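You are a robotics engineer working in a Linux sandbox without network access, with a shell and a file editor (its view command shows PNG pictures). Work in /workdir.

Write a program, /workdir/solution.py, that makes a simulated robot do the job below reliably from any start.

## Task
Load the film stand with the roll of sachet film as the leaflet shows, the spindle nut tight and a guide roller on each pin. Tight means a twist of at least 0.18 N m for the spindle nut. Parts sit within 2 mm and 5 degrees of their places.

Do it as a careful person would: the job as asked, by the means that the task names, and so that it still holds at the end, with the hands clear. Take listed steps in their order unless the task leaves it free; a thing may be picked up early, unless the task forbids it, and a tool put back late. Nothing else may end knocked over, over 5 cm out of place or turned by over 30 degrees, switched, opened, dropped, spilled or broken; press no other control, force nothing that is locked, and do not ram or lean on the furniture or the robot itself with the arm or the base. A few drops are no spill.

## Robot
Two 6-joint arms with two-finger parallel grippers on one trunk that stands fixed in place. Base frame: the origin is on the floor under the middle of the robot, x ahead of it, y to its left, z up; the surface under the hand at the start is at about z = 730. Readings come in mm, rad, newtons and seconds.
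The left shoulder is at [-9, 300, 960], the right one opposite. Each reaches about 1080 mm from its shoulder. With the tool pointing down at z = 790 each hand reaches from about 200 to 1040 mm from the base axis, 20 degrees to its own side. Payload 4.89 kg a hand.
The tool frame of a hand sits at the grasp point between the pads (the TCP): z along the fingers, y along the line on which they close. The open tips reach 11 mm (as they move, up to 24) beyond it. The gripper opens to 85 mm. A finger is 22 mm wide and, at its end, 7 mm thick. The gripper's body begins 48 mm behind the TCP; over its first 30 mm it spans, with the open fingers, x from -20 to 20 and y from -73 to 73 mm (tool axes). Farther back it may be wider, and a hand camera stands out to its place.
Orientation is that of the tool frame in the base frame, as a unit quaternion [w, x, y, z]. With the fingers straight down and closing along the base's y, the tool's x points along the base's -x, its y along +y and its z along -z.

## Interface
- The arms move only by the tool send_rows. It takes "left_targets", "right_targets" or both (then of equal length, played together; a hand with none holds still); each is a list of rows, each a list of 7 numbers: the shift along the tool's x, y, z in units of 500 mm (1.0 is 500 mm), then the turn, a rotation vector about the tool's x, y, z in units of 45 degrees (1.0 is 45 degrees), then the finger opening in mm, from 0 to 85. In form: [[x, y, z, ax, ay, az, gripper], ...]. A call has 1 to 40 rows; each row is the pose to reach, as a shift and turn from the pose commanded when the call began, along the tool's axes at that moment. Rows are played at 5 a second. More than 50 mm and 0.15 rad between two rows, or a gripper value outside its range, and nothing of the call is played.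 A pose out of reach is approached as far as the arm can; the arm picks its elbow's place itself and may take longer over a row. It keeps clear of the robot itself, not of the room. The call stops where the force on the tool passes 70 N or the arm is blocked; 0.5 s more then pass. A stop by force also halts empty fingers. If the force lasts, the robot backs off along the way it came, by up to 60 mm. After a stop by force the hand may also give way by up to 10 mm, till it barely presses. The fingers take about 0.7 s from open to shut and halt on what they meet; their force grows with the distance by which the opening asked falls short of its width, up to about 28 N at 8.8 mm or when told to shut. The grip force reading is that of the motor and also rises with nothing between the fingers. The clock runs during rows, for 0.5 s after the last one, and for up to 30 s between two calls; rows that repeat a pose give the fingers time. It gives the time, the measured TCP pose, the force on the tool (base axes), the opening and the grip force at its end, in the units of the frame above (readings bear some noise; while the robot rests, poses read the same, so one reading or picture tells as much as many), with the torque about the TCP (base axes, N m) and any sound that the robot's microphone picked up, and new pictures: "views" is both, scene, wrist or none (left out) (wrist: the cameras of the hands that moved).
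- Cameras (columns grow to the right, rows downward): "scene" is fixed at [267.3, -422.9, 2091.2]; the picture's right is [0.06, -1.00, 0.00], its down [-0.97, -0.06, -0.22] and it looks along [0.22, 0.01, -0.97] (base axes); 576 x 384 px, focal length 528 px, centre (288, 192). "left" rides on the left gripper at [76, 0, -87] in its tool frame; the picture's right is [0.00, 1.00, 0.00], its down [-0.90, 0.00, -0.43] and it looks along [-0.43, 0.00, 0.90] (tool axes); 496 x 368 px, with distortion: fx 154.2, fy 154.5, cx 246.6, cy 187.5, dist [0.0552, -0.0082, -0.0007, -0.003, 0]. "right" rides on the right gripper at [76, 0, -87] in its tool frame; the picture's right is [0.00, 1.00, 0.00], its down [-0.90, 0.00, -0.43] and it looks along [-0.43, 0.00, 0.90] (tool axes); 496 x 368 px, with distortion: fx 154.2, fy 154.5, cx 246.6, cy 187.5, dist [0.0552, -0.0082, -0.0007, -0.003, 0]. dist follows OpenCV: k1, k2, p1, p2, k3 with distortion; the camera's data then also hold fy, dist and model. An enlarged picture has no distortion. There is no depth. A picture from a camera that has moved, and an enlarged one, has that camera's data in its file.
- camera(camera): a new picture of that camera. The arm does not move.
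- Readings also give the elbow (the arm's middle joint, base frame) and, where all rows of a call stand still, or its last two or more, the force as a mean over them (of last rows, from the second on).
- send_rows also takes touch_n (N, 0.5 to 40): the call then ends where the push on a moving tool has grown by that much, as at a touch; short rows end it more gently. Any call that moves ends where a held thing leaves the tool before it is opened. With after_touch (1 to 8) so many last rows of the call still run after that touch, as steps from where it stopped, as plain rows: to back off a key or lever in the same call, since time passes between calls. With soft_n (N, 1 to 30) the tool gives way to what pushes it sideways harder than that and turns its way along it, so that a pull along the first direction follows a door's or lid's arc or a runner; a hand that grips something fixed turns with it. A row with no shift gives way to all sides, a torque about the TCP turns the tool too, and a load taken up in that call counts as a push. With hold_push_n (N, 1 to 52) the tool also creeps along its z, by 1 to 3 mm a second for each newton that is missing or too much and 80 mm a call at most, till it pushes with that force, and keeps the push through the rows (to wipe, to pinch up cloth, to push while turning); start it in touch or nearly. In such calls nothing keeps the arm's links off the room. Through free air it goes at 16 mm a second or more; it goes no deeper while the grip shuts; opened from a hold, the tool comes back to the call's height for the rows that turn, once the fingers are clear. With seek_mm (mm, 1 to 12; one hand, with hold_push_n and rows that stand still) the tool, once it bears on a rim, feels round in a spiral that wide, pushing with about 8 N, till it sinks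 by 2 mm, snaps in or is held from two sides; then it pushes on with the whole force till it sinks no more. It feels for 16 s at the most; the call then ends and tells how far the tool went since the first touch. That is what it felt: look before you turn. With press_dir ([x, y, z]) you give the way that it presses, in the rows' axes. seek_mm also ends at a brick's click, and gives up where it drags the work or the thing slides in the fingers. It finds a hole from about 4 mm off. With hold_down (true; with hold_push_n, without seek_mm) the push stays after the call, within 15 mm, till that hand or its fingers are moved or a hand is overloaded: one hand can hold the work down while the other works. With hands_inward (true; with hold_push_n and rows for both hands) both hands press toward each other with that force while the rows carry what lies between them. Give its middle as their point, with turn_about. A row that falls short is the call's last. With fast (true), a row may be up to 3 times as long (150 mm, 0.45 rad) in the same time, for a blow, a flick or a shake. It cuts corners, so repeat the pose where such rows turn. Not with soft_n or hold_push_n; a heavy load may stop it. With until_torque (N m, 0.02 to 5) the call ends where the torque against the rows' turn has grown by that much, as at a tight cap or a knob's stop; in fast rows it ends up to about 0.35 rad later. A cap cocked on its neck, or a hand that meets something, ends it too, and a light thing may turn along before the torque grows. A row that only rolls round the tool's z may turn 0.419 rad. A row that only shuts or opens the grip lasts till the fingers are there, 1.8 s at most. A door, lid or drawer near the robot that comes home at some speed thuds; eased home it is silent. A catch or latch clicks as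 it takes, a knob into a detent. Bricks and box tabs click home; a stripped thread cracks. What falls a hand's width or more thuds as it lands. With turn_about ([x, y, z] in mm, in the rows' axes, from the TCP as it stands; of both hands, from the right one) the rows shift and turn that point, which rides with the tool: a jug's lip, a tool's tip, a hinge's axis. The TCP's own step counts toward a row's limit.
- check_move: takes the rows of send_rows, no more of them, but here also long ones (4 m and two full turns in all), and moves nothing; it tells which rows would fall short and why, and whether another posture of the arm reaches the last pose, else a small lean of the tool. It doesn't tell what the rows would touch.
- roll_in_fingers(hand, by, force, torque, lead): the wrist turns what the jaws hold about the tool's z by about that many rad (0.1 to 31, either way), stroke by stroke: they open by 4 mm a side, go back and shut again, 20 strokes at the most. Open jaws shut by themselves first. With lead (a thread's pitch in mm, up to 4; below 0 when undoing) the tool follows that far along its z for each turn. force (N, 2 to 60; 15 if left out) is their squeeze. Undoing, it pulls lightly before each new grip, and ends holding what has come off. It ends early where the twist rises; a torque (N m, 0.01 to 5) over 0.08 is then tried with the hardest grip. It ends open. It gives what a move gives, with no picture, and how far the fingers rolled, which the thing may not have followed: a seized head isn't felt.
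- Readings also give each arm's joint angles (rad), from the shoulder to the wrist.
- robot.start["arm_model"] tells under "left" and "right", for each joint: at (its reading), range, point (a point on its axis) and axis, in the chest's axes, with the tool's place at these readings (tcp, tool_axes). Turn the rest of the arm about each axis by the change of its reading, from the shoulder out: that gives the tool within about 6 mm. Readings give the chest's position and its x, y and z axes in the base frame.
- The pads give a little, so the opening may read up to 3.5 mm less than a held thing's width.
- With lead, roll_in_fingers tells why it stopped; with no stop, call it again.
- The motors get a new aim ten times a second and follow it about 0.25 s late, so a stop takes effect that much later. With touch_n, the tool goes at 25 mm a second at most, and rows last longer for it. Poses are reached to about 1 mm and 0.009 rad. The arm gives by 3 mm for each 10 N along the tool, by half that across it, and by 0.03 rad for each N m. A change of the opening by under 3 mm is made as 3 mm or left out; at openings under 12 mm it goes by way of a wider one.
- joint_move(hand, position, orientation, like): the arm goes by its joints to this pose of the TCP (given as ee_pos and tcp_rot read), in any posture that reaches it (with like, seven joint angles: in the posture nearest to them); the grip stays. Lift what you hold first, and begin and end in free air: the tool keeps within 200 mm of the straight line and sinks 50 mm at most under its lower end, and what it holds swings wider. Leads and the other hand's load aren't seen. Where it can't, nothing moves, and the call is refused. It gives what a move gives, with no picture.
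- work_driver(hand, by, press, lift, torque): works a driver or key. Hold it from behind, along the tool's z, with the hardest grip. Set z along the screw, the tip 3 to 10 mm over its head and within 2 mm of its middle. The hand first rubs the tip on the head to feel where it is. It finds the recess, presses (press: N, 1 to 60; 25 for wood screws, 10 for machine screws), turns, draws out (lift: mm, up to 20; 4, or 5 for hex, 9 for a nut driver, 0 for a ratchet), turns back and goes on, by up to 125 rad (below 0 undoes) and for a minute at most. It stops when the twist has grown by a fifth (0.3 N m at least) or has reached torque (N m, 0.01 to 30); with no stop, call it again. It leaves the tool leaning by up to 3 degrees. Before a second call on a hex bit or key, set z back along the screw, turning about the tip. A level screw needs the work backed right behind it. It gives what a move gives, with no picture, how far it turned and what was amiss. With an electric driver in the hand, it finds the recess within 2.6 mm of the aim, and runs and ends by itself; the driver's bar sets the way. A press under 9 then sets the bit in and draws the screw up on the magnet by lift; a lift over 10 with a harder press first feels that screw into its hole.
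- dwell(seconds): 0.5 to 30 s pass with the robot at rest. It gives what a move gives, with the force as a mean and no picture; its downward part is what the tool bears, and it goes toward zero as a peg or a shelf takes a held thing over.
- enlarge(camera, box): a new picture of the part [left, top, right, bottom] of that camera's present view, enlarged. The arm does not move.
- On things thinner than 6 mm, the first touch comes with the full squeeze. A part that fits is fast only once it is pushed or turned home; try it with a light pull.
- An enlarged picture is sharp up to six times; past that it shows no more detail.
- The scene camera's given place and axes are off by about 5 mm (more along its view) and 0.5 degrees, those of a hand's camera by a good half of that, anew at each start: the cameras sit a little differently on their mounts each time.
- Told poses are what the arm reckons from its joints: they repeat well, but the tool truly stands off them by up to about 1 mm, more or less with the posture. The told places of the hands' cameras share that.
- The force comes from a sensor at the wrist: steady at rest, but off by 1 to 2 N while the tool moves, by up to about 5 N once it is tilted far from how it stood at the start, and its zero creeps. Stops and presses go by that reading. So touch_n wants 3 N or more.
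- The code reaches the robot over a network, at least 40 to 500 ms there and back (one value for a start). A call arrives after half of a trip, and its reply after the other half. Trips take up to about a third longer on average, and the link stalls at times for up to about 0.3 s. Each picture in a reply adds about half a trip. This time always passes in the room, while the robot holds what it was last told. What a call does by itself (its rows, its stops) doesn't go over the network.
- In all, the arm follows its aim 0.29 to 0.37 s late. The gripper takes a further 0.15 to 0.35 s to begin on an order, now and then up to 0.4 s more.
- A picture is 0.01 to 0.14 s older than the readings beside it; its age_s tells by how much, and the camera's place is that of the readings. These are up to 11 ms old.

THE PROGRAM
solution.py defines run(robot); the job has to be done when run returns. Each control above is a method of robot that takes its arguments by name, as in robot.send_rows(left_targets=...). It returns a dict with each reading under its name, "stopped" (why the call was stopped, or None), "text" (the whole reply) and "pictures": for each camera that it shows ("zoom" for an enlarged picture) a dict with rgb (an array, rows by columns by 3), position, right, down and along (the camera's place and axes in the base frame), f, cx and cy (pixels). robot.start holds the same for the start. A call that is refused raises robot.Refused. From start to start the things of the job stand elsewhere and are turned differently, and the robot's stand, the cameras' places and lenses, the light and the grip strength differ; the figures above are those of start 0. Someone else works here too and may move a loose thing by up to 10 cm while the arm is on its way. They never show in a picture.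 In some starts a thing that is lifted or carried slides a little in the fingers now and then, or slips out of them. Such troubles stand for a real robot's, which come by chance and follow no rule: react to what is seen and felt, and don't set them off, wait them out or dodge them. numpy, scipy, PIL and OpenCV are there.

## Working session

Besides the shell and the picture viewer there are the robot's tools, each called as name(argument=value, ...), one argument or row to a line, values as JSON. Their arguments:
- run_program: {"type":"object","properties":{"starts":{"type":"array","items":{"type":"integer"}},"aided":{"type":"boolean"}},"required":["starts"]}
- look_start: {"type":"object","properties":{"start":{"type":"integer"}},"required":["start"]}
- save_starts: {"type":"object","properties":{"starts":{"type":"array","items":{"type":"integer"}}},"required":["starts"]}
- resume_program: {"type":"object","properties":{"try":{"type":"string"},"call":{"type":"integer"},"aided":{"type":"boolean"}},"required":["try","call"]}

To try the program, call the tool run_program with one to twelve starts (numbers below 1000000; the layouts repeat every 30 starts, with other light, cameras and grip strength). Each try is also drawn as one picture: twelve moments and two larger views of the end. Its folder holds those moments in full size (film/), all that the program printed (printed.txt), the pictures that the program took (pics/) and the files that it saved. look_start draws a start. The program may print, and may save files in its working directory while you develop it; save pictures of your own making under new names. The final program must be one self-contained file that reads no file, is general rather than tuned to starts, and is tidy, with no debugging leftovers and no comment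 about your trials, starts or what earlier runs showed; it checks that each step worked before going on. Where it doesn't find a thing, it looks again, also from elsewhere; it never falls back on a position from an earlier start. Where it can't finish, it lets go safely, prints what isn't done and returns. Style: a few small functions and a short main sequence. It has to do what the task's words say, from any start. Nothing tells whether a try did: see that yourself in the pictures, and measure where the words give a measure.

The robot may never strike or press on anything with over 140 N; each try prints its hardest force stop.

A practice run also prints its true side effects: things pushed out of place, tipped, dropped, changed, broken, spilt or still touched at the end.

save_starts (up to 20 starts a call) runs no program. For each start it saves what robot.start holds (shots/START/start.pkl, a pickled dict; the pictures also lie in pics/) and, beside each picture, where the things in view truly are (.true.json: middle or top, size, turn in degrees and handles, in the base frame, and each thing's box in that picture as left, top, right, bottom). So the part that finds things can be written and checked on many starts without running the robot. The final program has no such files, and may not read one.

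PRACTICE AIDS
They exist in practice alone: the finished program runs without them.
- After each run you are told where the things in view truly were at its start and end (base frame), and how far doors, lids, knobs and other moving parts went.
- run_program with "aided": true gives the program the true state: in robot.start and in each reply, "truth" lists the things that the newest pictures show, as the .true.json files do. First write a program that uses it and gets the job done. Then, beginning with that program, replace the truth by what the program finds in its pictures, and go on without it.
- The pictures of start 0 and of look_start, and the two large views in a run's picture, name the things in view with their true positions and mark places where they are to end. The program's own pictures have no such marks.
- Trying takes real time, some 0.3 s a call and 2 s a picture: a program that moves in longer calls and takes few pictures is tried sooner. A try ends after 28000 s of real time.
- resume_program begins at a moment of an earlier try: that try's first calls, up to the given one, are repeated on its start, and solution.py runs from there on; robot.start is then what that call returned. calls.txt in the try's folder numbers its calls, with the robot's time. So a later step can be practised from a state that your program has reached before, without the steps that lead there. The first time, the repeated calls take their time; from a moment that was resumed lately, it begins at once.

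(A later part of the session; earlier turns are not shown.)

```bash
cd /workdir && wc -l dev/main.py && sed -n 1,420p dev/main.py
```

```text
807 dev/main.py
"""Load the film stand: brake ring, hub, film roll, cone and nut on the spindle, a guide roller on each pin.

The right hand does the work. It measures the stand and the parts by fitting their outlines to the pictures
of its camera. Lengths are in mm and places are in the base frame, unless said otherwise.
"""
from collections import namedtuple
from functools import lru_cache
from itertools import product

import cv2
import numpy as np
from scipy.spatial.transform import Rotation

UP = np.array([0.0, 0.0, 1.0])
PLATE_HEIGHT = 754.0    # roughly, until the hand has touched the stand
CRUISE = 945.0          # at this height of the TCP, a held part passes over everything on the table
STANDOFF = 45.0         # from this far back the hand looks at a part before it takes it
NUT_TORQUE = 0.25       # N m
NUT_PITCH = 1.25


class Trouble(Exception):
    """A step did not come out as it should."""


# ---------------------------------------------------------------- geometry

def unit(v):
    return v / np.maximum(np.linalg.norm(v, axis=-1, keepdims=True), 1e-9)


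def spin(vector):
    return Rotation.from_rotvec(vector).as_matrix()


def angle(a, b):
    return np.degrees(np.arccos(np.clip(a @ b, -1, 1)))


def turn_onto(a, b, limit=180.0):
    """The shortest turn from direction a towards b, by no more than limit degrees."""
    return spin(unit(np.cross(a, b)) * np.radians(min(angle(a, b), limit)))


def facing(yaw=0.0, lean=0.0):
    """Tool axes with the fingers down, leaning about the line on which they close, turned about the vertical."""
    return spin(np.radians(yaw) * UP) @ spin([0, np.pi - np.radians(lean), 0])


class Pose(namedtuple("Pose", "at axes")):
    def __matmul__(self, other):
        return Pose(self.place(other.at), self.axes @ other.axes)

    def place(self, points):
        return self.at + np.asarray(points, float) @ self.axes.T

    def local(self, points):
        return (points - self.at) @ self.axes

    def inverse(self):
        return Pose(-self.at @ self.axes, self.axes.T)

    def shifted(self, by):
        return Pose(self.at + by, self.axes)

    @property
    def axis(self):
        return self.axes[:, 2]


# ---------------------------------------------------------------- the things

class Lathe:
    """A round body, given by its profile of (radius, height) from the bottom up and the radius of its bore."""

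    def __init__(self, profile, bore=0.0):
        self.profile, self.bore = np.array(profile, float), bore
        self.bottom, self.top = self.profile[[0, -1], 1]
        self.walls = [(low, high) for low, high in zip(profile, profile[1:]) if high[1] > low[1]]
        circles = profile + ([(bore, self.bottom), (bore, self.top)] if bore else [])
        r, z, a = np.array([(r, z, a) for r, z in circles
                            for a in np.linspace(0, 2 * np.pi, int(np.clip(3 * r, 24, 64)), endpoint=False)]).T
        self.rims = np.c_[r * np.cos(a), r * np.sin(a), z]
        self.rim_tangents = np.c_[-np.sin(a), np.cos(a), 0 * a]

    def radius(self, z):
        return np.interp(z, self.profile[:, 1], self.profile[:, 0], left=0, right=0)

    def distance(self, points):
        """How near the nearest of the points comes to the body."""
        r, z = np.hypot(points[:, 0], points[:, 1]), points[:, 2]
        return min(np.hypot(np.maximum(r - max(r0, r1), 0), z - z.clip(z0, z1)).min()
                   for (r0, z0), (r1, z1) in self.walls)

    def edges(self, eye):
        """Points and tangents of the rims and flanks that show from the eye."""
        points, tangents = [self.rims], [self.rim_tangents]
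        for (r0, z0), (r1, z1) in self.walls:
            cosine = (r0 + (r1 - r0) * (eye[2] - z0) / (z1 - z0)) / (np.hypot(*eye[:2]) + 1e-9)
            if abs(cosine) < 1:
                count = max(2, int((z1 - z0) / 2.5))
                for a in np.arctan2(eye[1], eye[0]) + np.array([-1, 1]) * np.arccos(cosine):
                    low, high = (np.array([r * np.cos(a), r * np.sin(a), z]) for r, z in ((r0, z0), (r1, z1)))
                    points.append(low + np.outer((np.arange(count) + 0.5) / count, high - low))
                    tangents.append(np.tile(high - low, (count, 1)))
        points, tangents = np.vstack(points), np.vstack(tangents)
        sight = points[:, None] + np.geomspace(0.3, 80, 24)[:, None] * unit(eye - points)[:, None]
        r = np.hypot(sight[..., 0], sight[..., 1])
        seen = ~((r < self.radius(sight[..., 2]) - 0.03) & (r > self.bore + 0.03)).any(axis=1)
        return points[seen], tangents[seen]


class Part(Lathe):
    """It is gripped at the height waist, bite deep in the fingers; its middle ends seat above the plate."""

    def __init__(self, name, profile, bore, waist, bite, seat):
        super().__init__(profile, bore)
        self.name, self.waist, self.bite, self.seat = name, waist, bite, seat
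        self.width = 2 * self.radius(waist)
        self.reversible = np.allclose(self.profile[::-1] * [1, -1], self.profile)


class Stand:
    """The plate with the spindle and the two pins, measured from the foot of the spindle."""
    CORNERS = np.array([[-50, -130, 0], [50, -130, 0], [50, 60, 0], [-50, 60, 0]], float)
    BEVEL = 1.5
    TIPS = np.array([[0, 0, 102], [-26, -75, 54], [22, -107, 54]], float)
    RODS = [Lathe([(4, -102), (4, -2.5), (3, 0)])] + 2 * [Lathe([(3, -54), (3, -2.5), (1.2, 0)])]
    PEGS = np.array([[50, 145, -2], [-70, 315, -2]], float)
    PEG = Lathe([(3, -12), (3, 0)])

    def edges(self, eye):
        """Points and tangents of the rods' outlines and of the plate's far edges."""
        points, tangents = [], []
        for tip, rod in zip(self.TIPS, self.RODS):
            p, t = rod.edges(eye - tip)
            keep = p[:, 2] > rod.bottom + 8
            points.append(p[keep] + tip)
            tangents.append(t[keep])
        for a, b in zip(self.CORNERS, np.roll(self.CORNERS, -1, axis=0)):
            outward = np.cross(unit(b - a), UP)
            if (eye - a) @ outward < 0:
                bevel = self.BEVEL * (unit(np.cross(b - a, eye - a)) - outward - UP)
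                points.append(a + bevel + np.outer(np.linspace(0.06, 0.94, 30), b - a))
                tangents.append(np.tile(b - a, (30, 1)))
        return np.vstack(points), np.vstack(tangents)


STAND = Stand()
RING = Part("brake ring", [(18, -4), (18, 4)], 4.3, waist=0.5, bite=3, seat=4)
HUB = Part("flanged hub", [(30, -10.5), (30, -6.5), (12.3, -6.5), (12.3, 5.5), (10, 10.5)], 4.3,
           waist=0, bite=5, seat=18.5)
ROLL = Part("film roll", [(15, -31), (15, -30), (27, -30), (27, 30), (15, 30), (15, 31)], 12.6,
            waist=8, bite=5, seat=43)
CONE = Part("clamping cone", [(10, -10.5), (12.3, -5.5), (12.3, 0.5), (22, 0.5), (22, 10.5)], 4.3,
            waist=6, bite=3, seat=73.5)
NUT = Part("spindle nut", [(9, -8), (9, -4), (14, -4), (14, 8)], 4.3, waist=1.5, bite=5, seat=92)
ROLLER = Part("guide roller", [(10, -31), (10, 31)], 3.3, waist=10, bite=5, seat=31)
STEPS = [(RING, 0), (HUB, 0), (ROLL, 0), (CONE, 0), (NUT, 0), (ROLLER, 1), (ROLLER, 2)]    # part and rod


class Bench:
    """What is known of the table: the stand on its board, and lists of (body, pose) of what else is there."""

    def __init__(self, stand):
        self.stand, self.loose, self.failed_grasps = stand, [], []
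        bodies = zip(STAND.RODS + 2 * [STAND.PEG], stand.place([*STAND.TIPS, *STAND.PEGS]))
        self.fixed = [(body, Pose(at, np.eye(3))) for body, at in bodies]

    def tip(self, rod):
        return self.stand.place(STAND.TIPS[rod])

    def seat(self, part, rod):
        return Pose(np.r_[self.tip(rod)[:2], self.stand.at[2] + part.seat], np.eye(3))

    def floor(self, points, margin=0.0):
        """The height of the table, the board or the plate under each point."""
        x, y, _ = np.moveaxis(self.stand.local(points), -1, 0)
        board = (abs(x + 10) < 160 + margin) & (abs(y + 35) < 450 + margin)
        plate = (abs(x) < 50 + margin) & (abs(y + 35) < 95 + margin)
        return self.stand.at[2] - 24 + 10 * board + 14 * plate

    def resting(self, part, pose):
        rims = pose.place(part.rims)
        return pose.shifted((self.floor(rims) - rims[:, 2]).max() * UP)

    def has_failed(self, tool):
        return any(np.linalg.norm(tool.at - other.at) < 8 and np.linalg.norm(tool.axes - other.axes) < 0.2
                   for other in self.failed_grasps)

    def headroom(self, points):
        return (points[:, 2] - self.floor(points, 2.0)).min()

    def room(self, points, ignore=None):
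        """How near the points come to the leaflet and to the bodies, but for a loose one at ignore."""
        x, _, z = self.stand.local(points).T
        others = [item for item in self.loose if ignore is None or np.linalg.norm(item[1].at - ignore) > 15]
        return min((175 + 0.5 * z - x).min(), *(body.distance(pose.local(points)) for body, pose in self.fixed + others))


# ---------------------------------------------------------------- measuring in pictures

LENS = Pose(np.array([76.3, 0.0, -87.9]), spin([0, -0.4447, 0]) @ spin(np.pi / 2 * UP))    # in the tool's frame
PART_SLACK = np.r_[3, 3, 3, 0.1, 0.1, 0, np.zeros(6)]
STAND_SLACK = np.r_[3, 3, 0, 0, 0, 0.02, 3, 3, 3, 0.005, 0.005, 0.005]


class View:
    """An undistorted picture; fix is the shift and turn from the told camera pose to the true one."""

    def __init__(self, picture, fix=np.zeros(6)):
        axes = Rotation.from_matrix([picture["right"], picture["down"], picture["along"]]).as_matrix()
        self.told, self.fix = Pose(np.array(picture["position"], float), axes.T), fix
        self.f, self.centre = picture["f"], np.array([picture["cx"], picture["cy"]]) - 0.5
        self.rgb = picture["rgb"].astype(np.float32)
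        self.size = np.array(self.rgb.shape[1::-1])
        self.tone = cv2.GaussianBlur(np.sqrt(self.rgb + 8), (0, 0), 0.8)
        self.light = np.log(cv2.GaussianBlur(self.rgb, (0, 0), 0.8) + 5)

    @property
    def tool(self):
        """The pose of the hand that took the picture; steadier than its own reading."""
        return self.told @ LENS.inverse()

    def camera(self, change=0.0):
        fix = self.fix + change
        return self.told @ Pose(fix[:3], spin(fix[3:]))

    def project(self, points, change=0.0):
        local = self.camera(change).local(points)
        return local[..., :2] / np.maximum(local[..., 2:], 1) * self.f + self.centre

    def onto_plane(self, pixels, height):
        camera = self.camera()
        rays = np.concatenate([(pixels - self.centre) / self.f, np.ones_like(pixels[..., :1])], -1) @ camera.axes.T
        return camera.at + rays * (height - camera.at[2]) / np.minimum(rays[..., 2:], -0.05)

    def shows(self, pixels):
        return ((pixels > 3) & (pixels < self.size - 4)).all(axis=-1)

    def silhouette(self, body, pose):
        a = np.linspace(0, 2 * np.pi, 20, endpoint=False)
        r, z = body.profile.T[..., None]
        rims = self.project(pose.place(np.stack([r * np.cos(a), r * np.sin(a), z + 0 * a], -1)))
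        mask = np.zeros(self.rgb.shape[:2], np.uint8)
        for pair in zip(rims, rims[1:]):
            cv2.fillConvexPoly(mask, cv2.convexHull((4 * np.vstack(pair)).clip(-2e4, 2e4).astype(np.int32)), 1, shift=2)
        return mask

    def outline(self, shape, pose):
        """The shape's edge points that lie in the picture, with their pixels and the edges' normals there."""
        points, tangents = shape.edges(pose.local(self.camera().at))
        pixels = self.project(pose.place(points))
        along = unit(self.project(pose.place(points + 0.01 * unit(tangents))) - pixels)
        inside = self.shows(pixels)
        return points[inside], pixels[inside], along[inside, ::-1] * [1, -1]

    def snap(self, pixels, normals, reach):
        """How far along each normal the picture's edge lies, and a weight for how clear it is."""
        if not len(pixels):
            return np.zeros(0), np.zeros(0)
        steps = np.arange(-reach - 1, reach + 1.01, 0.5)
        lines = (pixels[:, None] + steps[:, None] * normals[:, None]).astype(np.float32)
        along = (normals[:, None, ::-1] * [1, -1]).astype(np.float32)
        profile = np.mean([cv2.remap(self.tone, lines + aside * along, None, cv2.INTER_LINEAR, None, cv2.BORDER_REPLICATE)
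                           for aside in (-1.5, 0, 1.5)], axis=0)
        slope, steps = np.linalg.norm(profile[:, 2:] - profile[:, :-2], axis=2), steps[1:-1]
        best = np.argmax((slope * np.exp(-0.5 * (steps / reach) ** 2))[:, 1:-1], axis=1) + 1
        before, peak, after = (slope[np.arange(len(best)), best + k] for k in (-1, 0, 1))
        found = (peak >= before) & (peak >= after)
        offsets = steps[best] + found * 0.25 * (before - after) / np.minimum(before - 2 * peak + after, -1e-6)
        return offsets, found * np.clip(peak / 0.5, 0, 1) ** 2


def agreement(shape, pose, view):
    """The share of the outline that lies on edges of the picture."""
    _, pixels, normals = view.outline(shape, pose)
    offsets, weights = view.snap(pixels, normals, 3)
    return np.sum(weights * (np.abs(offsets) < 1.3)) / max(len(pixels), 40)


def slide(shape, pose, view, span):
    """Shift the pose across the line of sight, by up to span, to where its outline best lies on edges."""
    _, pixels, normals = view.outline(shape, pose)
    if not len(pixels):
        return pose
    scale = view.f / view.camera().local(pose.at)[2]
    stride = max(1.5, span * scale / 20)
    blurred = cv2.GaussianBlur(view.tone, (0, 0), 0.5 * stride)
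    gx, gy = (cv2.Sobel(blurred, -1, *order) * stride / 8 for order in ((1, 0), (0, 1)))
    xx, xy, yy = (gx * gx).sum(2), (gx * gy).sum(2), (gy * gy).sum(2)
    field = np.dstack([xx - yy, 2 * xy]) / (xx + yy + 0.3)[..., None]
    shifts = np.array(list(product(np.arange(-span * scale, span * scale + 1e-6, stride), repeat=2)))
    values = cv2.remap(field, (shifts[:, None] + pixels).astype(np.float32), None, cv2.INTER_LINEAR)
    scores = np.sum(values * np.c_[normals[:, 0] ** 2 - normals[:, 1] ** 2, 2 * normals.prod(axis=1)], axis=(1, 2))
    return pose.shifted(view.camera().axes[:, :2] @ shifts[scores.argmax()] / scale)


def refine(shape, pose, views, reaches, slack):
    """Draw the outline onto the nearest edges; slack tells how freely the pose and the cameras' fix may change."""
    free = np.diag(slack)[slack > 0]
    for reach in reaches:
        marks = [(view, *view.outline(shape, pose)) for view in views]
        offsets, weights = np.hstack([view.snap(pixels, normals, reach) for view, _, pixels, normals in marks])

        def moved(change):
            return Pose(pose.at + change[:3], pose.axes @ spin(change[3:6]))

        def shifts(change):
            return np.hstack([((view.project(moved(change).place(points), change[6:]) - pixels) * normals).sum(1)
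                              for view, points, pixels, normals in marks])

        jacobian = np.array([shifts(1e-3 * way) / 1e-3 for way in free]).T
        step, damping = np.zeros(len(free)), (0.5 * reach) ** 2 * np.eye(len(free))
        for _ in range(8):
            trust = weights / (1 + ((offsets - jacobian @ step) / (0.3 * reach)) ** 2)
            step = np.linalg.solve(jacobian.T @ (jacobian * trust[:, None]) + damping, jacobian.T @ (trust * offsets))
        pose = moved(step @ free)
        for view in views:
            view.fix = view.fix + (step @ free)[6:]
    return pose


def best_fit(part, guesses, view, span=6.0):
    """The best pose that grows out of the guesses, the first one being favoured; None if the part isn't there."""
    fits = [refine(part, slide(part, guess, view, span), [view], (8, 5, 3, 2, 2), PART_SLACK) for guess in guesses]
    scores = [agreement(part, fit, view) - 0.05 * (k > 0) for k, fit in enumerate(fits)]
    return fits[np.argmax(scores)] if max(scores) > 0.42 else None


# ---------------------------------------------------------------- spotting things by their colour

ATTITUDES = [spin(np.radians(tilt) * np.array([np.cos(a), np.sin(a), 0]))
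             for tilt, count in ((0, 1), (20, 8), (42, 12), (65, 12), (90, 24), (150, 6), (180, 1))
             for a in np.arange(count) * 2 * np.pi / count]


def blobs(mask):
    mask = cv2.morphologyEx(mask.astype(np.uint8), cv2.MORPH_OPEN, np.ones((3, 3), np.uint8))
    return cv2.findContours(mask, cv2.RETR_EXTERNAL, cv2.CHAIN_APPROX_NONE)[0]


def centroid(mask):
    moments = cv2.moments(mask, True)
    return np.array([moments["m10"], moments["m01"]]) / max(moments["m00"], 1)


def spot_stand(view):
    """The stand, as the blue rectangle of the plate's size that has wood around it; None if there is none."""
    blueness = view.light[..., 2] - view.light[..., 0]
    found = []
    for contour in (contour for level in (-0.2, -0.1, 0.0, 0.1, 0.2) for contour in blobs(blueness > level)):
        rim = view.onto_plane(contour[:, 0].astype(float), PLATE_HEIGHT)[:, :2].astype(np.float32)
        middle, sides, yaw = cv2.minAreaRect(rim)
        yaw = (yaw + 90 * (sides[0] > sides[1]) + 90) % 180 - 90
        error = np.abs(np.sort(sides) - [100, 190]).max()
        if error < 25 and cv2.contourArea(rim) > 0.7 * 100 * 190:
            plate = Pose(np.array([*middle, PLATE_HEIGHT]), spin(np.radians(yaw) * UP))
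            around = plate.place([(x, y, 0) for x in (-66, 66) for y in range(-110, 111, 10)])
            u, v = np.clip(view.project(around), 0, view.size - 1).astype(int).T
            if np.median(blueness[v, u]) < -0.25:
                found.append((error, Pose(plate.place(-STAND.CORNERS.mean(axis=0)), plate.axes)))
    return min(found, key=lambda item: item[0])[1] if found else None


def tints(view, bench):
    """For each part, the pixels that have its colour, judged against the wood, and that nothing known explains."""
    pixels = np.stack(np.meshgrid(*map(np.arange, view.size)), -1).astype(float)
    board = bench.stand.at[2] - 14
    ground = view.onto_plane(pixels, board)
    light = view.light - np.median(view.light[abs(bench.floor(ground) - board) < 1], axis=0)
    red, yellow, bright = light[..., 0] - light[..., 1], light[..., 1] - light[..., 2], light.mean(axis=2)
    brass = (yellow > 0.25) & (yellow > 1.8 * red)
    grey = (red > -0.22) & (red < -0.06) & (yellow < 0.05) & (red + yellow > -0.48)
    masks = {RING: (red > 0.13) & (yellow > 0.12) & (yellow < 2.2 * red),
             HUB: grey & (yellow < -0.13) & (bright < -0.15),
             ROLL: grey & (bright > -0.9),
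             CONE: (red > 0.25) & (yellow < 0.2 * red),
             NUT: brass | grey & (yellow < -0.1) & (bright > 0.1),
             ROLLER: brass}
    known = sum(view.silhouette(*item) for item in bench.fixed)
    for side in (-1, 1):
        finger = hull(85)[(hull(85)[:, 2] > -45) & (side * hull(85)[:, 1] > 0)]
        cv2.fillConvexPoly(known, cv2.convexHull(view.project(view.tool.place(finger)).astype(np.int32)), 1)
    free = (cv2.dilate(known, np.ones((5, 5), np.uint8)) == 0) & (bench.stand.local(ground)[..., 0] < 200)
    return {part: cv2.morphologyEx(np.uint8(mask & free), cv2.MORPH_CLOSE, np.ones((3, 3), np.uint8))
            for part, mask in masks.items()}


def match_blob(view, bench, part, blob):
    """How well the part, lying in the best of its attitudes, covers the blob, and its likeliest poses."""
    matches, middle = [], centroid(blob)
    for axes in ATTITUDES:
        if part.reversible and axes[2, 2] < -0.1:
            continue
        aim, pose = middle, Pose(bench.stand.at, axes)
        for _ in range(3):
            for _ in range(2):
                pose = bench.resting(part, Pose(view.onto_plane(aim, pose.at[2]), axes))
            mask = view.silhouette(part, pose)
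            aim = aim + middle - centroid(mask)
        matches.append((np.count_nonzero(mask & blob) / np.count_nonzero(mask | blob) + 0.06 * (axes[2, 2] > 0.99), pose))
    matches.sort(key=lambda match: -match[0])
    return matches[0][0], [pose for _, pose in matches[:8]]


def spot_parts(view, bench):
    """The loose parts in the view as (score, part, likely poses), the surest first."""
    found = []
    for part, mask in tints(view, bench).items():
        for contour in blobs(mask):
            blob = cv2.drawContours(np.zeros_like(mask), [contour], 0, 1, -1)
            upright = Pose(view.onto_plane(centroid(blob), bench.stand.at[2]), np.eye(3))
            if 0.3 < np.count_nonzero(blob) / max(np.count_nonzero(view.silhouette(part, upright)), 1) < 4:
                found.append((*match_blob(view, bench, part, blob), part, blob > 0))
    found.sort(key=lambda item: -item[0])
    return [(score, part, poses) for score, poses, part, blob in found
            if score > 0.5 and not any(rival > score + 0.03 and other[blob].mean() > 0.5 for rival, _, _, other in found)]
```

```bash
cd /workdir && sed -n 420,860p dev/main.py
```

```text
# ---------------------------------------------------------------- the hand

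def tip_reach(gap):
    """How far the fingertips reach beyond the TCP."""
    return np.interp(gap, [0, 12, 26, 36, 44, 54, 70, 85], [24.3, 25, 24.6, 23.5, 22.6, 21, 17, 11.5])


@lru_cache
def hull(gap):
    """Points in the tool's frame that fill the hand, with its fingers this far apart."""
    inner, tip = gap / 2, tip_reach(gap)
    boxes = [(3, (-11, 11), (inner, inner + 7.5), (tip - 8, tip)),            # fingertip
             (5, (-11, 11), (inner, inner + 13), (tip - 40, tip - 8)),        # finger
             (8, (-20, 20), (inner, inner + 35), (-55, tip - 41)),            # linkage
             (5, (-20, 20), (0, 73), (-53, -48)),                             # palm
             (12, (-38, 38), (0, 73), (-200, -78)),                           # body
             (12, (-55, 98), (0, 15), (-122, -84)),                           # camera and plug
             (20, (-60, 60), (0, 60), (-300, -200))]                          # wrist
    half = np.array([point for spacing, *spans in boxes for point in
                     product(*(np.linspace(a, b, int(np.ceil((b - a) / spacing)) + 1) for a, b in spans))])
    return np.vstack([half, half * [1, -1, 1]])


class Hand:
    def __init__(self, robot, side):
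        self.robot, self.side, self.reply = robot, side, robot.start
        self.lens = robot.camera(camera=side)["pictures"][side]
        self.opening, self.fix = 85.0, np.zeros(6)
        self.taken_at = None

    def read(self, name):
        return np.array(self.reply[f"{self.side}_{name}"], float)

    @property
    def pose(self):
        return Pose(self.read("ee_pos"), Rotation.from_quat(np.roll(self.read("tcp_rot"), -1)).as_matrix())

    @property
    def holding(self):
        return self.read("finger_gap") > self.opening + 4

    def rows(self, goal, step, start=None):
        change = (start or self.pose).inverse() @ goal
        turn = Rotation.from_matrix(change.axes).as_rotvec()
        count = int(np.clip(np.ceil(max(np.linalg.norm(change.at) / step, np.linalg.norm(turn) / 0.14)), 1, 39))
        row = np.r_[change.at / 500, turn / (np.pi / 4)]
        return [[*(row * k / count).tolist(), float(self.opening)] for k in range(1, count + 1)]

    def send(self, rows, **options):
        self.reply = self.robot.send_rows(**{f"{self.side}_targets": rows + rows[-1:]}, **options)
        if "out of reach" in self.reply["text"]:
            raise Trouble("a pose was out of reach")
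        return self.reply["stopped"]

    def reaches(self, *goals):
        """Whether the arm can come down from the cruising height and pass through the goals."""
        rows = self.rows(cruising(goals[0]), 1000)
        for start, goal in zip((cruising(goals[0]), *goals), goals):
            rows += [self.rows(goal.shifted(rest * (start.at - goal.at)), np.inf)[-1] for rest in (0.8, 0.6, 0.4, 0.2, 0)]
        return "fall short" not in self.robot.check_move(**{f"{self.side}_targets": rows})["text"]

    def move(self, goal, step=40.0, start=None):
        """A straight move through free air."""
        if stopped := self.send(self.rows(goal, step, start)):
            raise Trouble(f"a move was stopped: {stopped}")

    def feel(self, goal, step=4.0, start=None, force=5):
        """A slow move that ends at a touch; tells whether it did."""
        return bool(self.send(self.rows(goal, step, start), touch_n=force))

    def travel(self, goal):
        """Up to the cruising height, across, and down to the goal."""
        for pose in (cruising(self.pose), cruising(goal), goal):
            if not np.allclose(self.rows(pose, np.inf)[0][:6], 0, atol=0.003):
                self.move(pose, 20 if self.holding else 40)

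    def grip(self, opening):
        self.opening = opening
        self.send(2 * [[0, 0, 0, 0, 0, 0, float(opening)]])

    def look(self, point, radius):
        """An enlarged view of what lies within radius of the point."""
        x, y, z = (self.pose @ LENS).local(point)
        lens, r2 = self.lens, (x * x + y * y) / z ** 2
        scale = lens["f"] * (1 + lens["dist"][0] * r2 + lens["dist"][1] * r2 ** 2) / z
        size = np.array(lens["rgb"].shape[1::-1])
        half = size * np.clip(scale * radius / size[1], 1 / 12, 0.5)
        middle = np.clip([lens["cx"] + scale * x, lens["cy"] + scale * y], half, size - half)
        box = np.r_[middle - half, middle + half].round().astype(int).tolist()
        return View(self.robot.enlarge(camera=self.side, box=box)["pictures"]["zoom"], self.fix)

    def peer(self, point, radius):
        """Go above the point and look at it, with the fingers wide open; None if it is too far."""
        self.opening = 85.0
        goals = [Pose(point - facing(0, lean) @ [26, 0, 250], facing(0, lean)) for lean in (0, 12, 24, -15)]
        goal = next(filter(self.reaches, goals), None)
        if goal:
            self.travel(goal)
        return self.look(point, radius) if goal else None


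def cruising(pose):
    return pose.shifted(max(CRUISE - pose.at[2], 0) * UP)


# ---------------------------------------------------------------- finding the stand and the parts

SEARCH_ROWS = ((-40, (-35, 265, -335)), (-270, (-335, -35, 265)), (80, (415, 115, -185, -485)), (-130, (-520, 480)))


def find_stand(hand):
    """Look for the stand in the scene picture, then over the table with the hand's camera."""
    hint = spot_stand(View(hand.robot.camera(camera="scene")["pictures"]["scene"]))
    places = [hint.at] if hint else []
    for x, y, *_ in places + list(product((700, 550, 850), (-400, -150, -650))):
        view = hand.peer(np.array([x, y, PLATE_HEIGHT - 14]), 230)
        if stand := view and spot_stand(view):
            return stand
    raise Trouble("the stand was not found")


def measure_stand(hand):
    """Measure the stand, and how the camera sits on the hand, from four sides and by a touch on the spindle."""
    stand, views = find_stand(hand), []
    top = stand.place(STAND.TIPS[0])
    for yaw, offset in ((-70, (20, 0, 60)), (70, (20, 0, 60)), (0, (30, -60, 45)), (0, (0, 0, 45))):
        hand.move(Pose(top - facing(yaw) @ offset, facing(yaw)))
        views += [hand.look(stand.place([0, -35, 10]), 110), hand.look(stand.place([0, 0, 85]), 10)]
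    stand = refine(STAND, stand, views[::2], (16, 12, 9, 6), STAND_SLACK)
    hand.grip(0)
    hand.move(Pose(stand.place(STAND.TIPS[0]) + 40 * UP, facing()))
    touched = hand.feel(hand.pose.shifted(-28 * UP), 3)
    stand = stand.shifted((hand.pose.at[2] - tip_reach(0) - top[2]) * UP)
    hand.move(hand.pose.shifted(40 * UP))
    hand.grip(85)
    for view in views:
        view.fix = views[0].fix
    stand = refine(STAND, stand, views, (8, 6, 4, 3, 2, 2), STAND_SLACK)
    if not touched or np.mean([agreement(STAND, stand, view) for view in views]) < 0.45:
        raise Trouble("the stand could not be measured")
    hand.fix = views[0].fix
    return stand


def measure_loose(hand, bench, part, guesses):
    """The pose of a loose part, from close up; None if it isn't there."""
    pose = best_fit(part, guesses, hand.look(guesses[0].at, 50))
    if pose is None or np.linalg.norm(pose.at - guesses[0].at) > 25:
        return None
    if angle(pose.axis, UP) < 6:
        level = bench.resting(part, Pose(pose.at, turn_onto(pose.axis, UP) @ pose.axes))
        if abs(level.at[2] - pose.at[2]) < 6:
            return level
    return pose


def find_part(hand, bench, part):
    """Look where such a part was last seen, then all over the board and the table around it."""
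    stations = [(x, y, -14) for x, ys in SEARCH_ROWS for y in ys]
    places = [pose.at for body, pose in bench.loose if body is part] + list(bench.stand.place(stations))
    visited = []
    while places:
        place = np.r_[places.pop(0)[:2], bench.stand.at[2] - 14]
        view = hand.peer(place, 200)
        visited.append(place)
        if view is None:
            continue
        seen = spot_parts(view, bench)
        bench.loose = [item for item in bench.loose if not view.shows(view.project(item[1].at))]
        bench.loose += [(body, poses[0]) for score, body, poses in seen if score > 0.7]
        further = []
        for guesses in (poses for _, body, poses in seen if body is part):
            distances = np.linalg.norm((visited - guesses[0].at)[:, :2], axis=1)
            if distances[-1] < 50 and (pose := measure_loose(hand, bench, part, guesses)):
                return pose
            if distances.min() > 50:
                further.append(guesses[0].at)
        places = further + places
    raise Trouble(f"the {part.name} was not found")


def find_on_rod(hand, bench, part, rod):
    """The pose of the part if it is on the rod, else None."""
    hand.travel(Pose(np.r_[bench.tip(rod)[:2], bench.tip(0)[2] + 55], facing()))
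    seat = bench.seat(part, rod)
    for height in np.arange(0, bench.tip(rod)[2] - seat.at[2] - part.bottom, 20):
        guesses = [seat.shifted((height + more) * UP) for more in (0, 7, 14)]
        pose = best_fit(part, guesses, hand.look(guesses[0].at, 50), 3.0)
        if pose and np.linalg.norm((pose.at - seat.at)[:2]) < part.bore:
            return pose
    return None


# ---------------------------------------------------------------- handling the parts

def plan_grasp(hand, bench, part, pose):
    """A tool pose and finger opening for the part, as nearly along its axis as the surroundings and reach allow."""
    turns = (-1, 1) if part.reversible else (1,)
    plans = []
    for leans in ((0,), (12, -12), (25, -25), (45, -45), (90, -90), (125, -125, 135, -135)):
        for way, lean, roll in product(turns, leans, range(0, 360, 15)):
            upright = turn_onto(UP, way * pose.axis) if way * pose.axis[2] > -0.99 else spin([np.pi, 0, 0])
            axes = upright @ facing(roll, lean)
            tilt, yaw = angle(axes[:, 2], -UP), angle(unit(axes[:, 1] * [1, 1, 0]), np.array([0, 1, 0]))
            if tilt > 57 or yaw > 100 or abs(axes[2, 1]) > 0.35:
                continue
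            for less, spare in product((0, 2, 4), (16, 8)):
                reach = tip_reach(part.width) - max(part.bite - less, 0.5)
                tool = Pose(pose.at + way * part.waist * pose.axis - reach * axes[:, 2], axes)
                points = tool.place(np.vstack([hull(part.width + 3), hull(part.width + spare)]))
                if min(bench.headroom(points), part.distance(pose.local(points))) > 1:
                    room = bench.room(points, ignore=pose.at)
                    cost = 2 * max(10 - room, 0) + 0.02 * yaw + 0.1 * tilt + 2 * less - 0.5 * spare + 30 * abs(axes[2, 1])
                    plans += [(cost, tool, part.width + spare, way)] if room > 2 else []
                    if room > 10:
                        break
        for _, tool, opening, way in sorted(plans, key=lambda plan: plan[0])[:16]:
            if not bench.has_failed(tool) and hand.reaches(tool.shifted(-STANDOFF * tool.axis), tool):
                return tool, opening, pose if way > 0 else Pose(pose.at, pose.axes * [1, -1, -1])
        plans = []
    raise Trouble(f"the {part.name} can't be gripped where it lies")


def pick(hand, bench, part, pose):
    """Take the part and lift it; gives its pose in the tool's frame."""
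    for _ in range(3):
        tool, hand.opening, pose = plan_grasp(hand, bench, part, pose)
        held = tool.inverse() @ pose
        bench.failed_grasps.append(tool)
        hand.travel(tool.shifted(-STANDOFF * tool.axis))
        seen = measure_loose(hand, bench, part, [pose])
        if seen is None:
            raise Trouble(f"the {part.name} is no longer where it was seen")
        if np.linalg.norm(seen.at - pose.at) < 4 and angle(seen.axis, pose.axis) < 8:
            break
        bench.failed_grasps.pop()
        pose = seen
    else:
        raise Trouble(f"the {part.name} could not be measured")
    hand.taken_at = seen @ held.inverse()
    hand.move(hand.taken_at.shifted(-35 * tool.axis))
    if hand.feel(hand.taken_at):
        raise Trouble(f"the fingers met something beside the {part.name}")
    hand.grip(part.width - 12)
    if not -5 < hand.read("finger_gap") - part.width < 2:
        hand.grip(part.width + 8)
        raise Trouble(f"the fingers did not close on the {part.name} as they should")
    bench.failed_grasps.clear()
    bench.loose = [item for item in bench.loose if np.linalg.norm(item[1].at - seen.at) > 15]
    hand.move(hand.pose.shifted(20 * UP), 10)
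    return held


def measure_held(hand, part, held):
    """The tool's pose, and the part's pose in the tool's frame."""
    if hand.holding:
        view = hand.look((hand.pose @ held).at, 48)
        guesses = [(view.tool @ Pose(held.at, spin([0, swing, 0]) @ held.axes)).shifted(-sag * UP)
                   for sag, swing in product((0, 4, 8, 13), (0, -0.25, 0.25))]
        if pose := best_fit(part, guesses, view) or best_fit(part, guesses, view, 16.0):
            return view.tool, view.tool.inverse() @ pose
    raise Trouble(f"the {part.name} has slipped")


def carrying(held, yaw, point, at):
    """The tool pose that brings this point of the held part to at, with the part as upright as may be."""
    axes = turn_onto(facing(yaw) @ held.axis, UP, 52) @ facing(yaw)
    return Pose(at - axes @ held.place(point), axes)


def set_down(hand, tool):
    """Lower what the hand holds to about this tool pose, and let go."""
    hand.travel(cruising(tool))
    hand.feel(tool.shifted(-2 * UP), 5)
    hand.grip(min(hand.read("finger_gap") + 14, 85))
    hand.move(hand.pose.shifted(30 * UP), 10)


def turn_over(hand, bench, part, held):
    """Put a part that lay upside down back in its place, turned as far towards upright as the hand can."""
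    spot = (hand.taken_at @ held).at
    for yaw, lift in product(sorted(range(-90, 91, 15), key=abs), (0, 5, 10)):
        tool = carrying(held, yaw, [0, 0, 0], spot)
        tool = (bench.resting(part, tool @ held) @ held.inverse()).shifted(lift * UP)
        points = tool.place(hull(part.width + 14))
        if min(bench.headroom(points), bench.room(points)) > 3 and hand.reaches(tool):
            return set_down(hand, tool)
    raise Trouble(f"there is no room to turn the {part.name} over")


def plan_mount(hand, bench, part, rod, held):
    """The yaw at which the hand can take the part farthest down the rod, and how far below the tip that is."""
    tip, end = bench.tip(rod), [0, 0, part.bottom]
    points = np.vstack([hull(part.width), hull(part.width + 14)])
    for depth in np.arange(tip[2] - bench.seat(part, rod).at[2] - part.bottom + 1, 8, -2):
        tools = {yaw: carrying(held, yaw, end, tip - depth * UP) for yaw in range(-90, 91, 30)}
        rooms = {yaw: min(bench.room(tool.place(points)), bench.headroom(tool.place(points))) for yaw, tool in tools.items()}
        for yaw in sorted(tools, key=lambda yaw: abs(yaw) / 30 - min(rooms[yaw], 12)):
            if rooms[yaw] > 1.8 and hand.reaches(tools[yaw]):
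                return yaw, depth
    raise Trouble(f"the hand can't bring the {part.name} onto the stand")


def mount(hand, bench, part, rod, held):
    """Line the held part up with the rod, take it down and let go."""
    tip, end = bench.tip(rod), [0, 0, part.bottom]
    yaw, _ = plan_mount(hand, bench, part, rod, held)
    hand.travel(carrying(held, yaw, end, tip + 25 * UP))
    for _ in range(8):
        tool, held = measure_held(hand, part, held)
        offset = (tool @ held).place(end) - tip
        if np.linalg.norm(offset - 4 * UP) > 1.5:
            hand.feel(carrying(held, yaw, end, tip + 4 * UP), 5, start=tool)
            continue
        depth = plan_mount(hand, bench, part, rod, held)[1]
        if not hand.feel(carrying(held, yaw, end, tip - 9 * UP), 2, start=tool, force=9):
            hand.feel(hand.pose.shifted((9 - depth) * UP))
        if (hand.pose @ held).place(end)[2] < tip[2] - 6.5:
            hand.grip(part.width + 12)
            return hand.move(hand.pose.shifted(30 * UP), 10)
        hand.move(carrying(held, yaw, end, tip + 10 * UP), 10)
    raise Trouble(f"the {part.name} does not go onto the stand")


def let_go(hand):
    """Put back whatever the hand still holds, and raise the hand."""
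    if hand.holding and hand.taken_at:
        set_down(hand, hand.taken_at)
    hand.move(cruising(hand.pose), 20)


def load(hand, bench, part, rod):
    """Bring one part to its place on the stand, beginning anew when it is lost on the way."""
    seat, pose, why = bench.seat(part, rod), None, f"the {part.name} does not settle in its place"
    for _ in range(6):
        try:
            held = pick(hand, bench, part, pose or find_part(hand, bench, part))
            if angle(held.axis, -UP) > 60:
                turn_over(hand, bench, part, held)
            else:
                mount(hand, bench, part, rod, held)
        except Trouble as trouble:
            why = str(trouble)
            let_go(hand)
        pose = find_on_rod(hand, bench, part, rod)
        if pose and pose.at[2] - seat.at[2] < (11 if part is NUT else 4):
            return bench.fixed.append((part, seat))
    raise Trouble(why)


def tighten(hand, bench):
    """Run the nut down its thread till the wrist feels the torque with the nut on the cone."""
    seat, tight = bench.seat(NUT, 0), False
    for attempt in range(8):
        pose = find_on_rod(hand, bench, NUT, 0)
        if pose is None:
            break
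        height = pose.at[2] - seat.at[2]
        if tight and height < 2.5:
            return
        hand.opening = NUT.width + 14
        tool = Pose(seat.at + (max(height, 0) + NUT.waist - NUT.bite + tip_reach(NUT.width)) * UP, facing())
        hand.move(tool.shifted(25 * UP))
        hand.feel(tool)
        hand.reply = hand.robot.roll_in_fingers(hand=hand.side, by=22, force=15, lead=NUT_PITCH,
                                                torque=NUT_TORQUE if attempt < 4 else 0.85 * NUT_TORQUE)
        tight = "torque asked" in (hand.reply["stopped"] or "")
        hand.move(hand.pose.shifted(25 * UP), 10)
    raise Trouble("the nut is not tight")


def run(robot):
    hand, left = Hand(robot, "right"), Hand(robot, "left")
    todo = list(STEPS)
    try:
        left.move(Pose(np.array([400.0, 350.0, 1100.0]), facing()))
        bench = Bench(measure_stand(hand))
        for part, rod in STEPS:
            load(hand, bench, part, rod)
            if part is NUT:
                tighten(hand, bench)
            todo.pop(0)
        hand.travel(Pose(bench.stand.place([-200, 0, 230]), facing()))
        print("The film stand is loaded.")
    except (Trouble, robot.Refused) as trouble:
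        print(f"Not done: {', '.join(part.name for part, _ in todo)} ({trouble}).")
        let_go(hand)
```

```bash
cd /workdir && cat dev/wrap.py; cat dev/sum.py; cat dev/ed.py; ls runs | tail -30
```

```text
# ======================= DEBUG WRAPPER (dev only) =======================
import pickle, time as _time
np.set_printoptions(precision=1,suppress=True,linewidth=200)
_S=dict(n=0,hand=None,log=open('log.txt','w'))
def _p(*a):
    h=_S['hand'];print('[%5.0f]'%(h.reply['t'] if h else 0),*a,file=_S['log'],flush=True)
def _pack(v): return dict(position=v.told.at,right=v.told.axes[:,0],down=v.told.axes[:,1],along=v.told.axes[:,2],f=v.f,cx=v.centre[0]+.5,cy=v.centre[1]+.5,rgb=v.rgb.astype(np.uint8))
def _ov(view,items,tag):
    im=(255*(view.rgb/255.)**.7).astype(np.uint8)
    for shape,pose in items:
        _,px,nr=view.outline(shape,pose);o,w=view.snap(px,nr,3)
        for p,a,b in zip(px,o,w): cv2.circle(im,tuple(int(round(x)) for x in p),1 if len(items)==1 else 0,(0,255,0) if abs(a)<1.3 and b>.3 else (255,0,255),-1)
    _S['n']+=1;cv2.imwrite('ov_%03d_%s.jpg'%(_S['n'],tag),im[...,::-1]);return _S['n']
def _fmt(p): return 'None' if p is None else '%s tilt %.1f'%(p.at,angle(p.axis,UP))
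def _wrap(name,after):
    f=globals()[name]
    def g(*a,**k):
        try: r=f(*a,**k)
        except Trouble as t:
            _p('TROUBLE in',name,':',t);raise
        after(r,*a,**k);return r
    globals()[name]=g
def _bf(r,part,guesses,view,span=6):
    n=_ov(view,[(part,r or guesses[0])],part.name.split()[1]+('' if r else '_none'))
    pickle.dump((part.name,[tuple(g) for g in guesses],_pack(view),view.fix,span),open('bf_%03d.pkl'%n,'wb'))
    _p('   fit#%d'%n,part.name,_fmt(r),'' if r is None else 'agr %.2f d %s'%(agreement(part,r,view),r.at-guesses[0].at))
_wrap('best_fit',_bf)
def _sp(r,view,bench):
    n=_ov(view,[(p,g[0]) for _,p,g in r]+2*[(STAND,bench.stand)],'survey')
    pickle.dump((_pack(view),view.fix,tuple(bench.stand),[(b.name,tuple(p)) for b,p in bench.fixed[5:]]),open('sp_%03d.pkl'%n,'wb'))
    _p('   survey#%d'%n,'; '.join('%s %.2f %s t%.0f'%(p.name.split()[1],sc,g[0].at.round().astype(int),angle(g[0].axis,UP)) for sc,p,g in r))
_wrap('spot_parts',_sp)
_wrap('measure_stand',lambda r,h:_p('stand',r.at,'yaw %.2f'%np.degrees(Rotation.from_matrix(r.axes).as_rotvec()[2]),'fix',h.fix[:3]))
_wrap('plan_grasp',lambda r,h,b,part,pose:_p('grasp',part.name,_fmt(pose),'tool z',r[0].axis.round(2).tolist(),'y',r[0].axes[:,1].round(2).tolist(),'open',r[1],'room %.1f head %.1f'%(b.room(r[0].place(hull(r[1])),pose.at),b.headroom(r[0].place(hull(part.width))))))
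_wrap('pick',lambda r,h,*a:_p('picked gap',h.read('finger_gap'),'force',h.read('grip_force')))
_wrap('plan_mount',lambda r,*a:_p('   mount plan',r))
_wrap('measure_held',lambda r,h,part,held:_p('   held',r[1].at,'axis',r[1].axis.round(3).tolist(),'change',r[1].at-held.at))
_wrap('find_on_rod',lambda r,h,b,part,rod:_p('on rod',part.name,None if r is None else '%s tilt %.1f'%(r.at-b.seat(part,rod).at,angle(r.axis,UP))))
for _n in ('mount','find_part','turn_over','let_go','tighten','load'): _wrap(_n,lambda r,*a:None)
_send=Hand.send
def _send2(self,rows,**o):
    if self.side=='right': _S['hand']=self
    r=_send(self,rows,**o)
    ex=[l for l in self.reply['text'].split('\n') if not l.startswith(('t:','left_','right_','chest')) and 'joints allow' not in l]
    if ex or r: _p('      !',self.pose.at,'F',self.read('wrist_force'),[e[:40]+'..' if 'as much as was asked' in e else e[:200] for e in ex])
    return r
Hand.send=_send2
DROP=False
if DROP:
    _mount=mount;_done=set()
    def mount(hand,bench,part,rod,held):
        if (part,rod) not in _done and np.random.rand()<.7:
            _done.add((part,rod))
            hand.move(cruising(hand.pose),20)
            goal=cruising(Pose(np.r_[bench.tip(rod)[:2],900],hand.pose.axes));rows=hand.rows(goal,20)
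            k=np.random.randint(len(rows))
            for r in rows[k:]: r[6]=min(85.,part.width+20.)
            hand.opening=rows[-1][6];hand.send(rows);_p('TESTDROP',part.name,k,len(rows))
            raise Trouble('test drop')
        return _mount(hand,bench,part,rod,held)
_run=run
def run(robot):
    class R:
        def __getattr__(s,n): return getattr(robot,n)
        def roll_in_fingers(s,**k):
            r=robot.roll_in_fingers(**k);_p('rolled',r.get('fingers rolled'),r.get('strokes'),r['stopped'],r['right_ee_pos'],[l for l in r['text'].split('\n') if 'sound' in l or 'heard' in l]);return r
    t=_time.process_time()
    _run(R());_p('END cpu %.0f'%(_time.process_time()-t))
import sys,re,glob
for d in sorted(glob.glob('runs/%s_*'%sys.argv[1]),key=lambda d:int(d.split('start')[1])):
    L=open(d+'/log.txt').read().split('\n');out=[];part=None;plans=0;ch=[]
    for l in L:
        if '] grasp ' in l: part=l.split('] grasp ')[1].split()[1]
        if 'picked' in l: plans=0;ch=[]
        if 'mount plan' in l and 'TROUBLE' not in l: plans+=1
        if ' held ' in l and 'change' in l: ch.append(max(abs(float(x)) for x in l.split('change [')[1].strip(']').split()))
        if 'TROUBLE' in l and 'in load' not in l: out.append('T(%s@%s)'%(l.split(': ',1)[1][:60],l[1:6].strip()))
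        if 'sound' in l or 'heard' in l or ('!' in l and 'stopped' in l and 'stopped in row' not in l): out.append('S(%s)'%l[-110:])
        if 'on rod' in l and ch:
            m=re.search(r'\[([^\[\]]*)\] tilt',l)
            out.append('%s%s%s z%s'%(part,'' if plans==2 else ' x%d'%(plans-1),' slid%.0f'%max(ch) if max(ch)>2 else '',m.group(1).split()[2] if m else None));ch=[]
        if 'rolled' in l and 'None' not in l: out.append('tight' if 'torque asked' in l else 'ROLL:'+l[15:120])
        if 'END' in l: out.append(l[1:6].strip()+'s')
    print(d.split('start')[1],'|',', '.join(out))
class Ed:
    def __init__(s,p='/workdir/dev/main.py'): s.p=p;s.s=open(p).read()
    def __call__(s,a,b):
        assert s.s.count(a)==1,(s.s.count(a),a)
        s.s=s.s.replace(a,b);open(s.p,'w').write(s.s)
014_start38
014_start41
014_start52
014_start55
015_start0
016_start0
017_start63
017_start68
017_start71
017_start74
017_start82
017_start85
018_start100
018_start102
018_start103
018_start104
018_start108
018_start91
018_start92
018_start94
018_start95
018_start96
018_start97
018_start99
019_start134
019_start135
019_start136
019_start137
019_start138
019_start139
```

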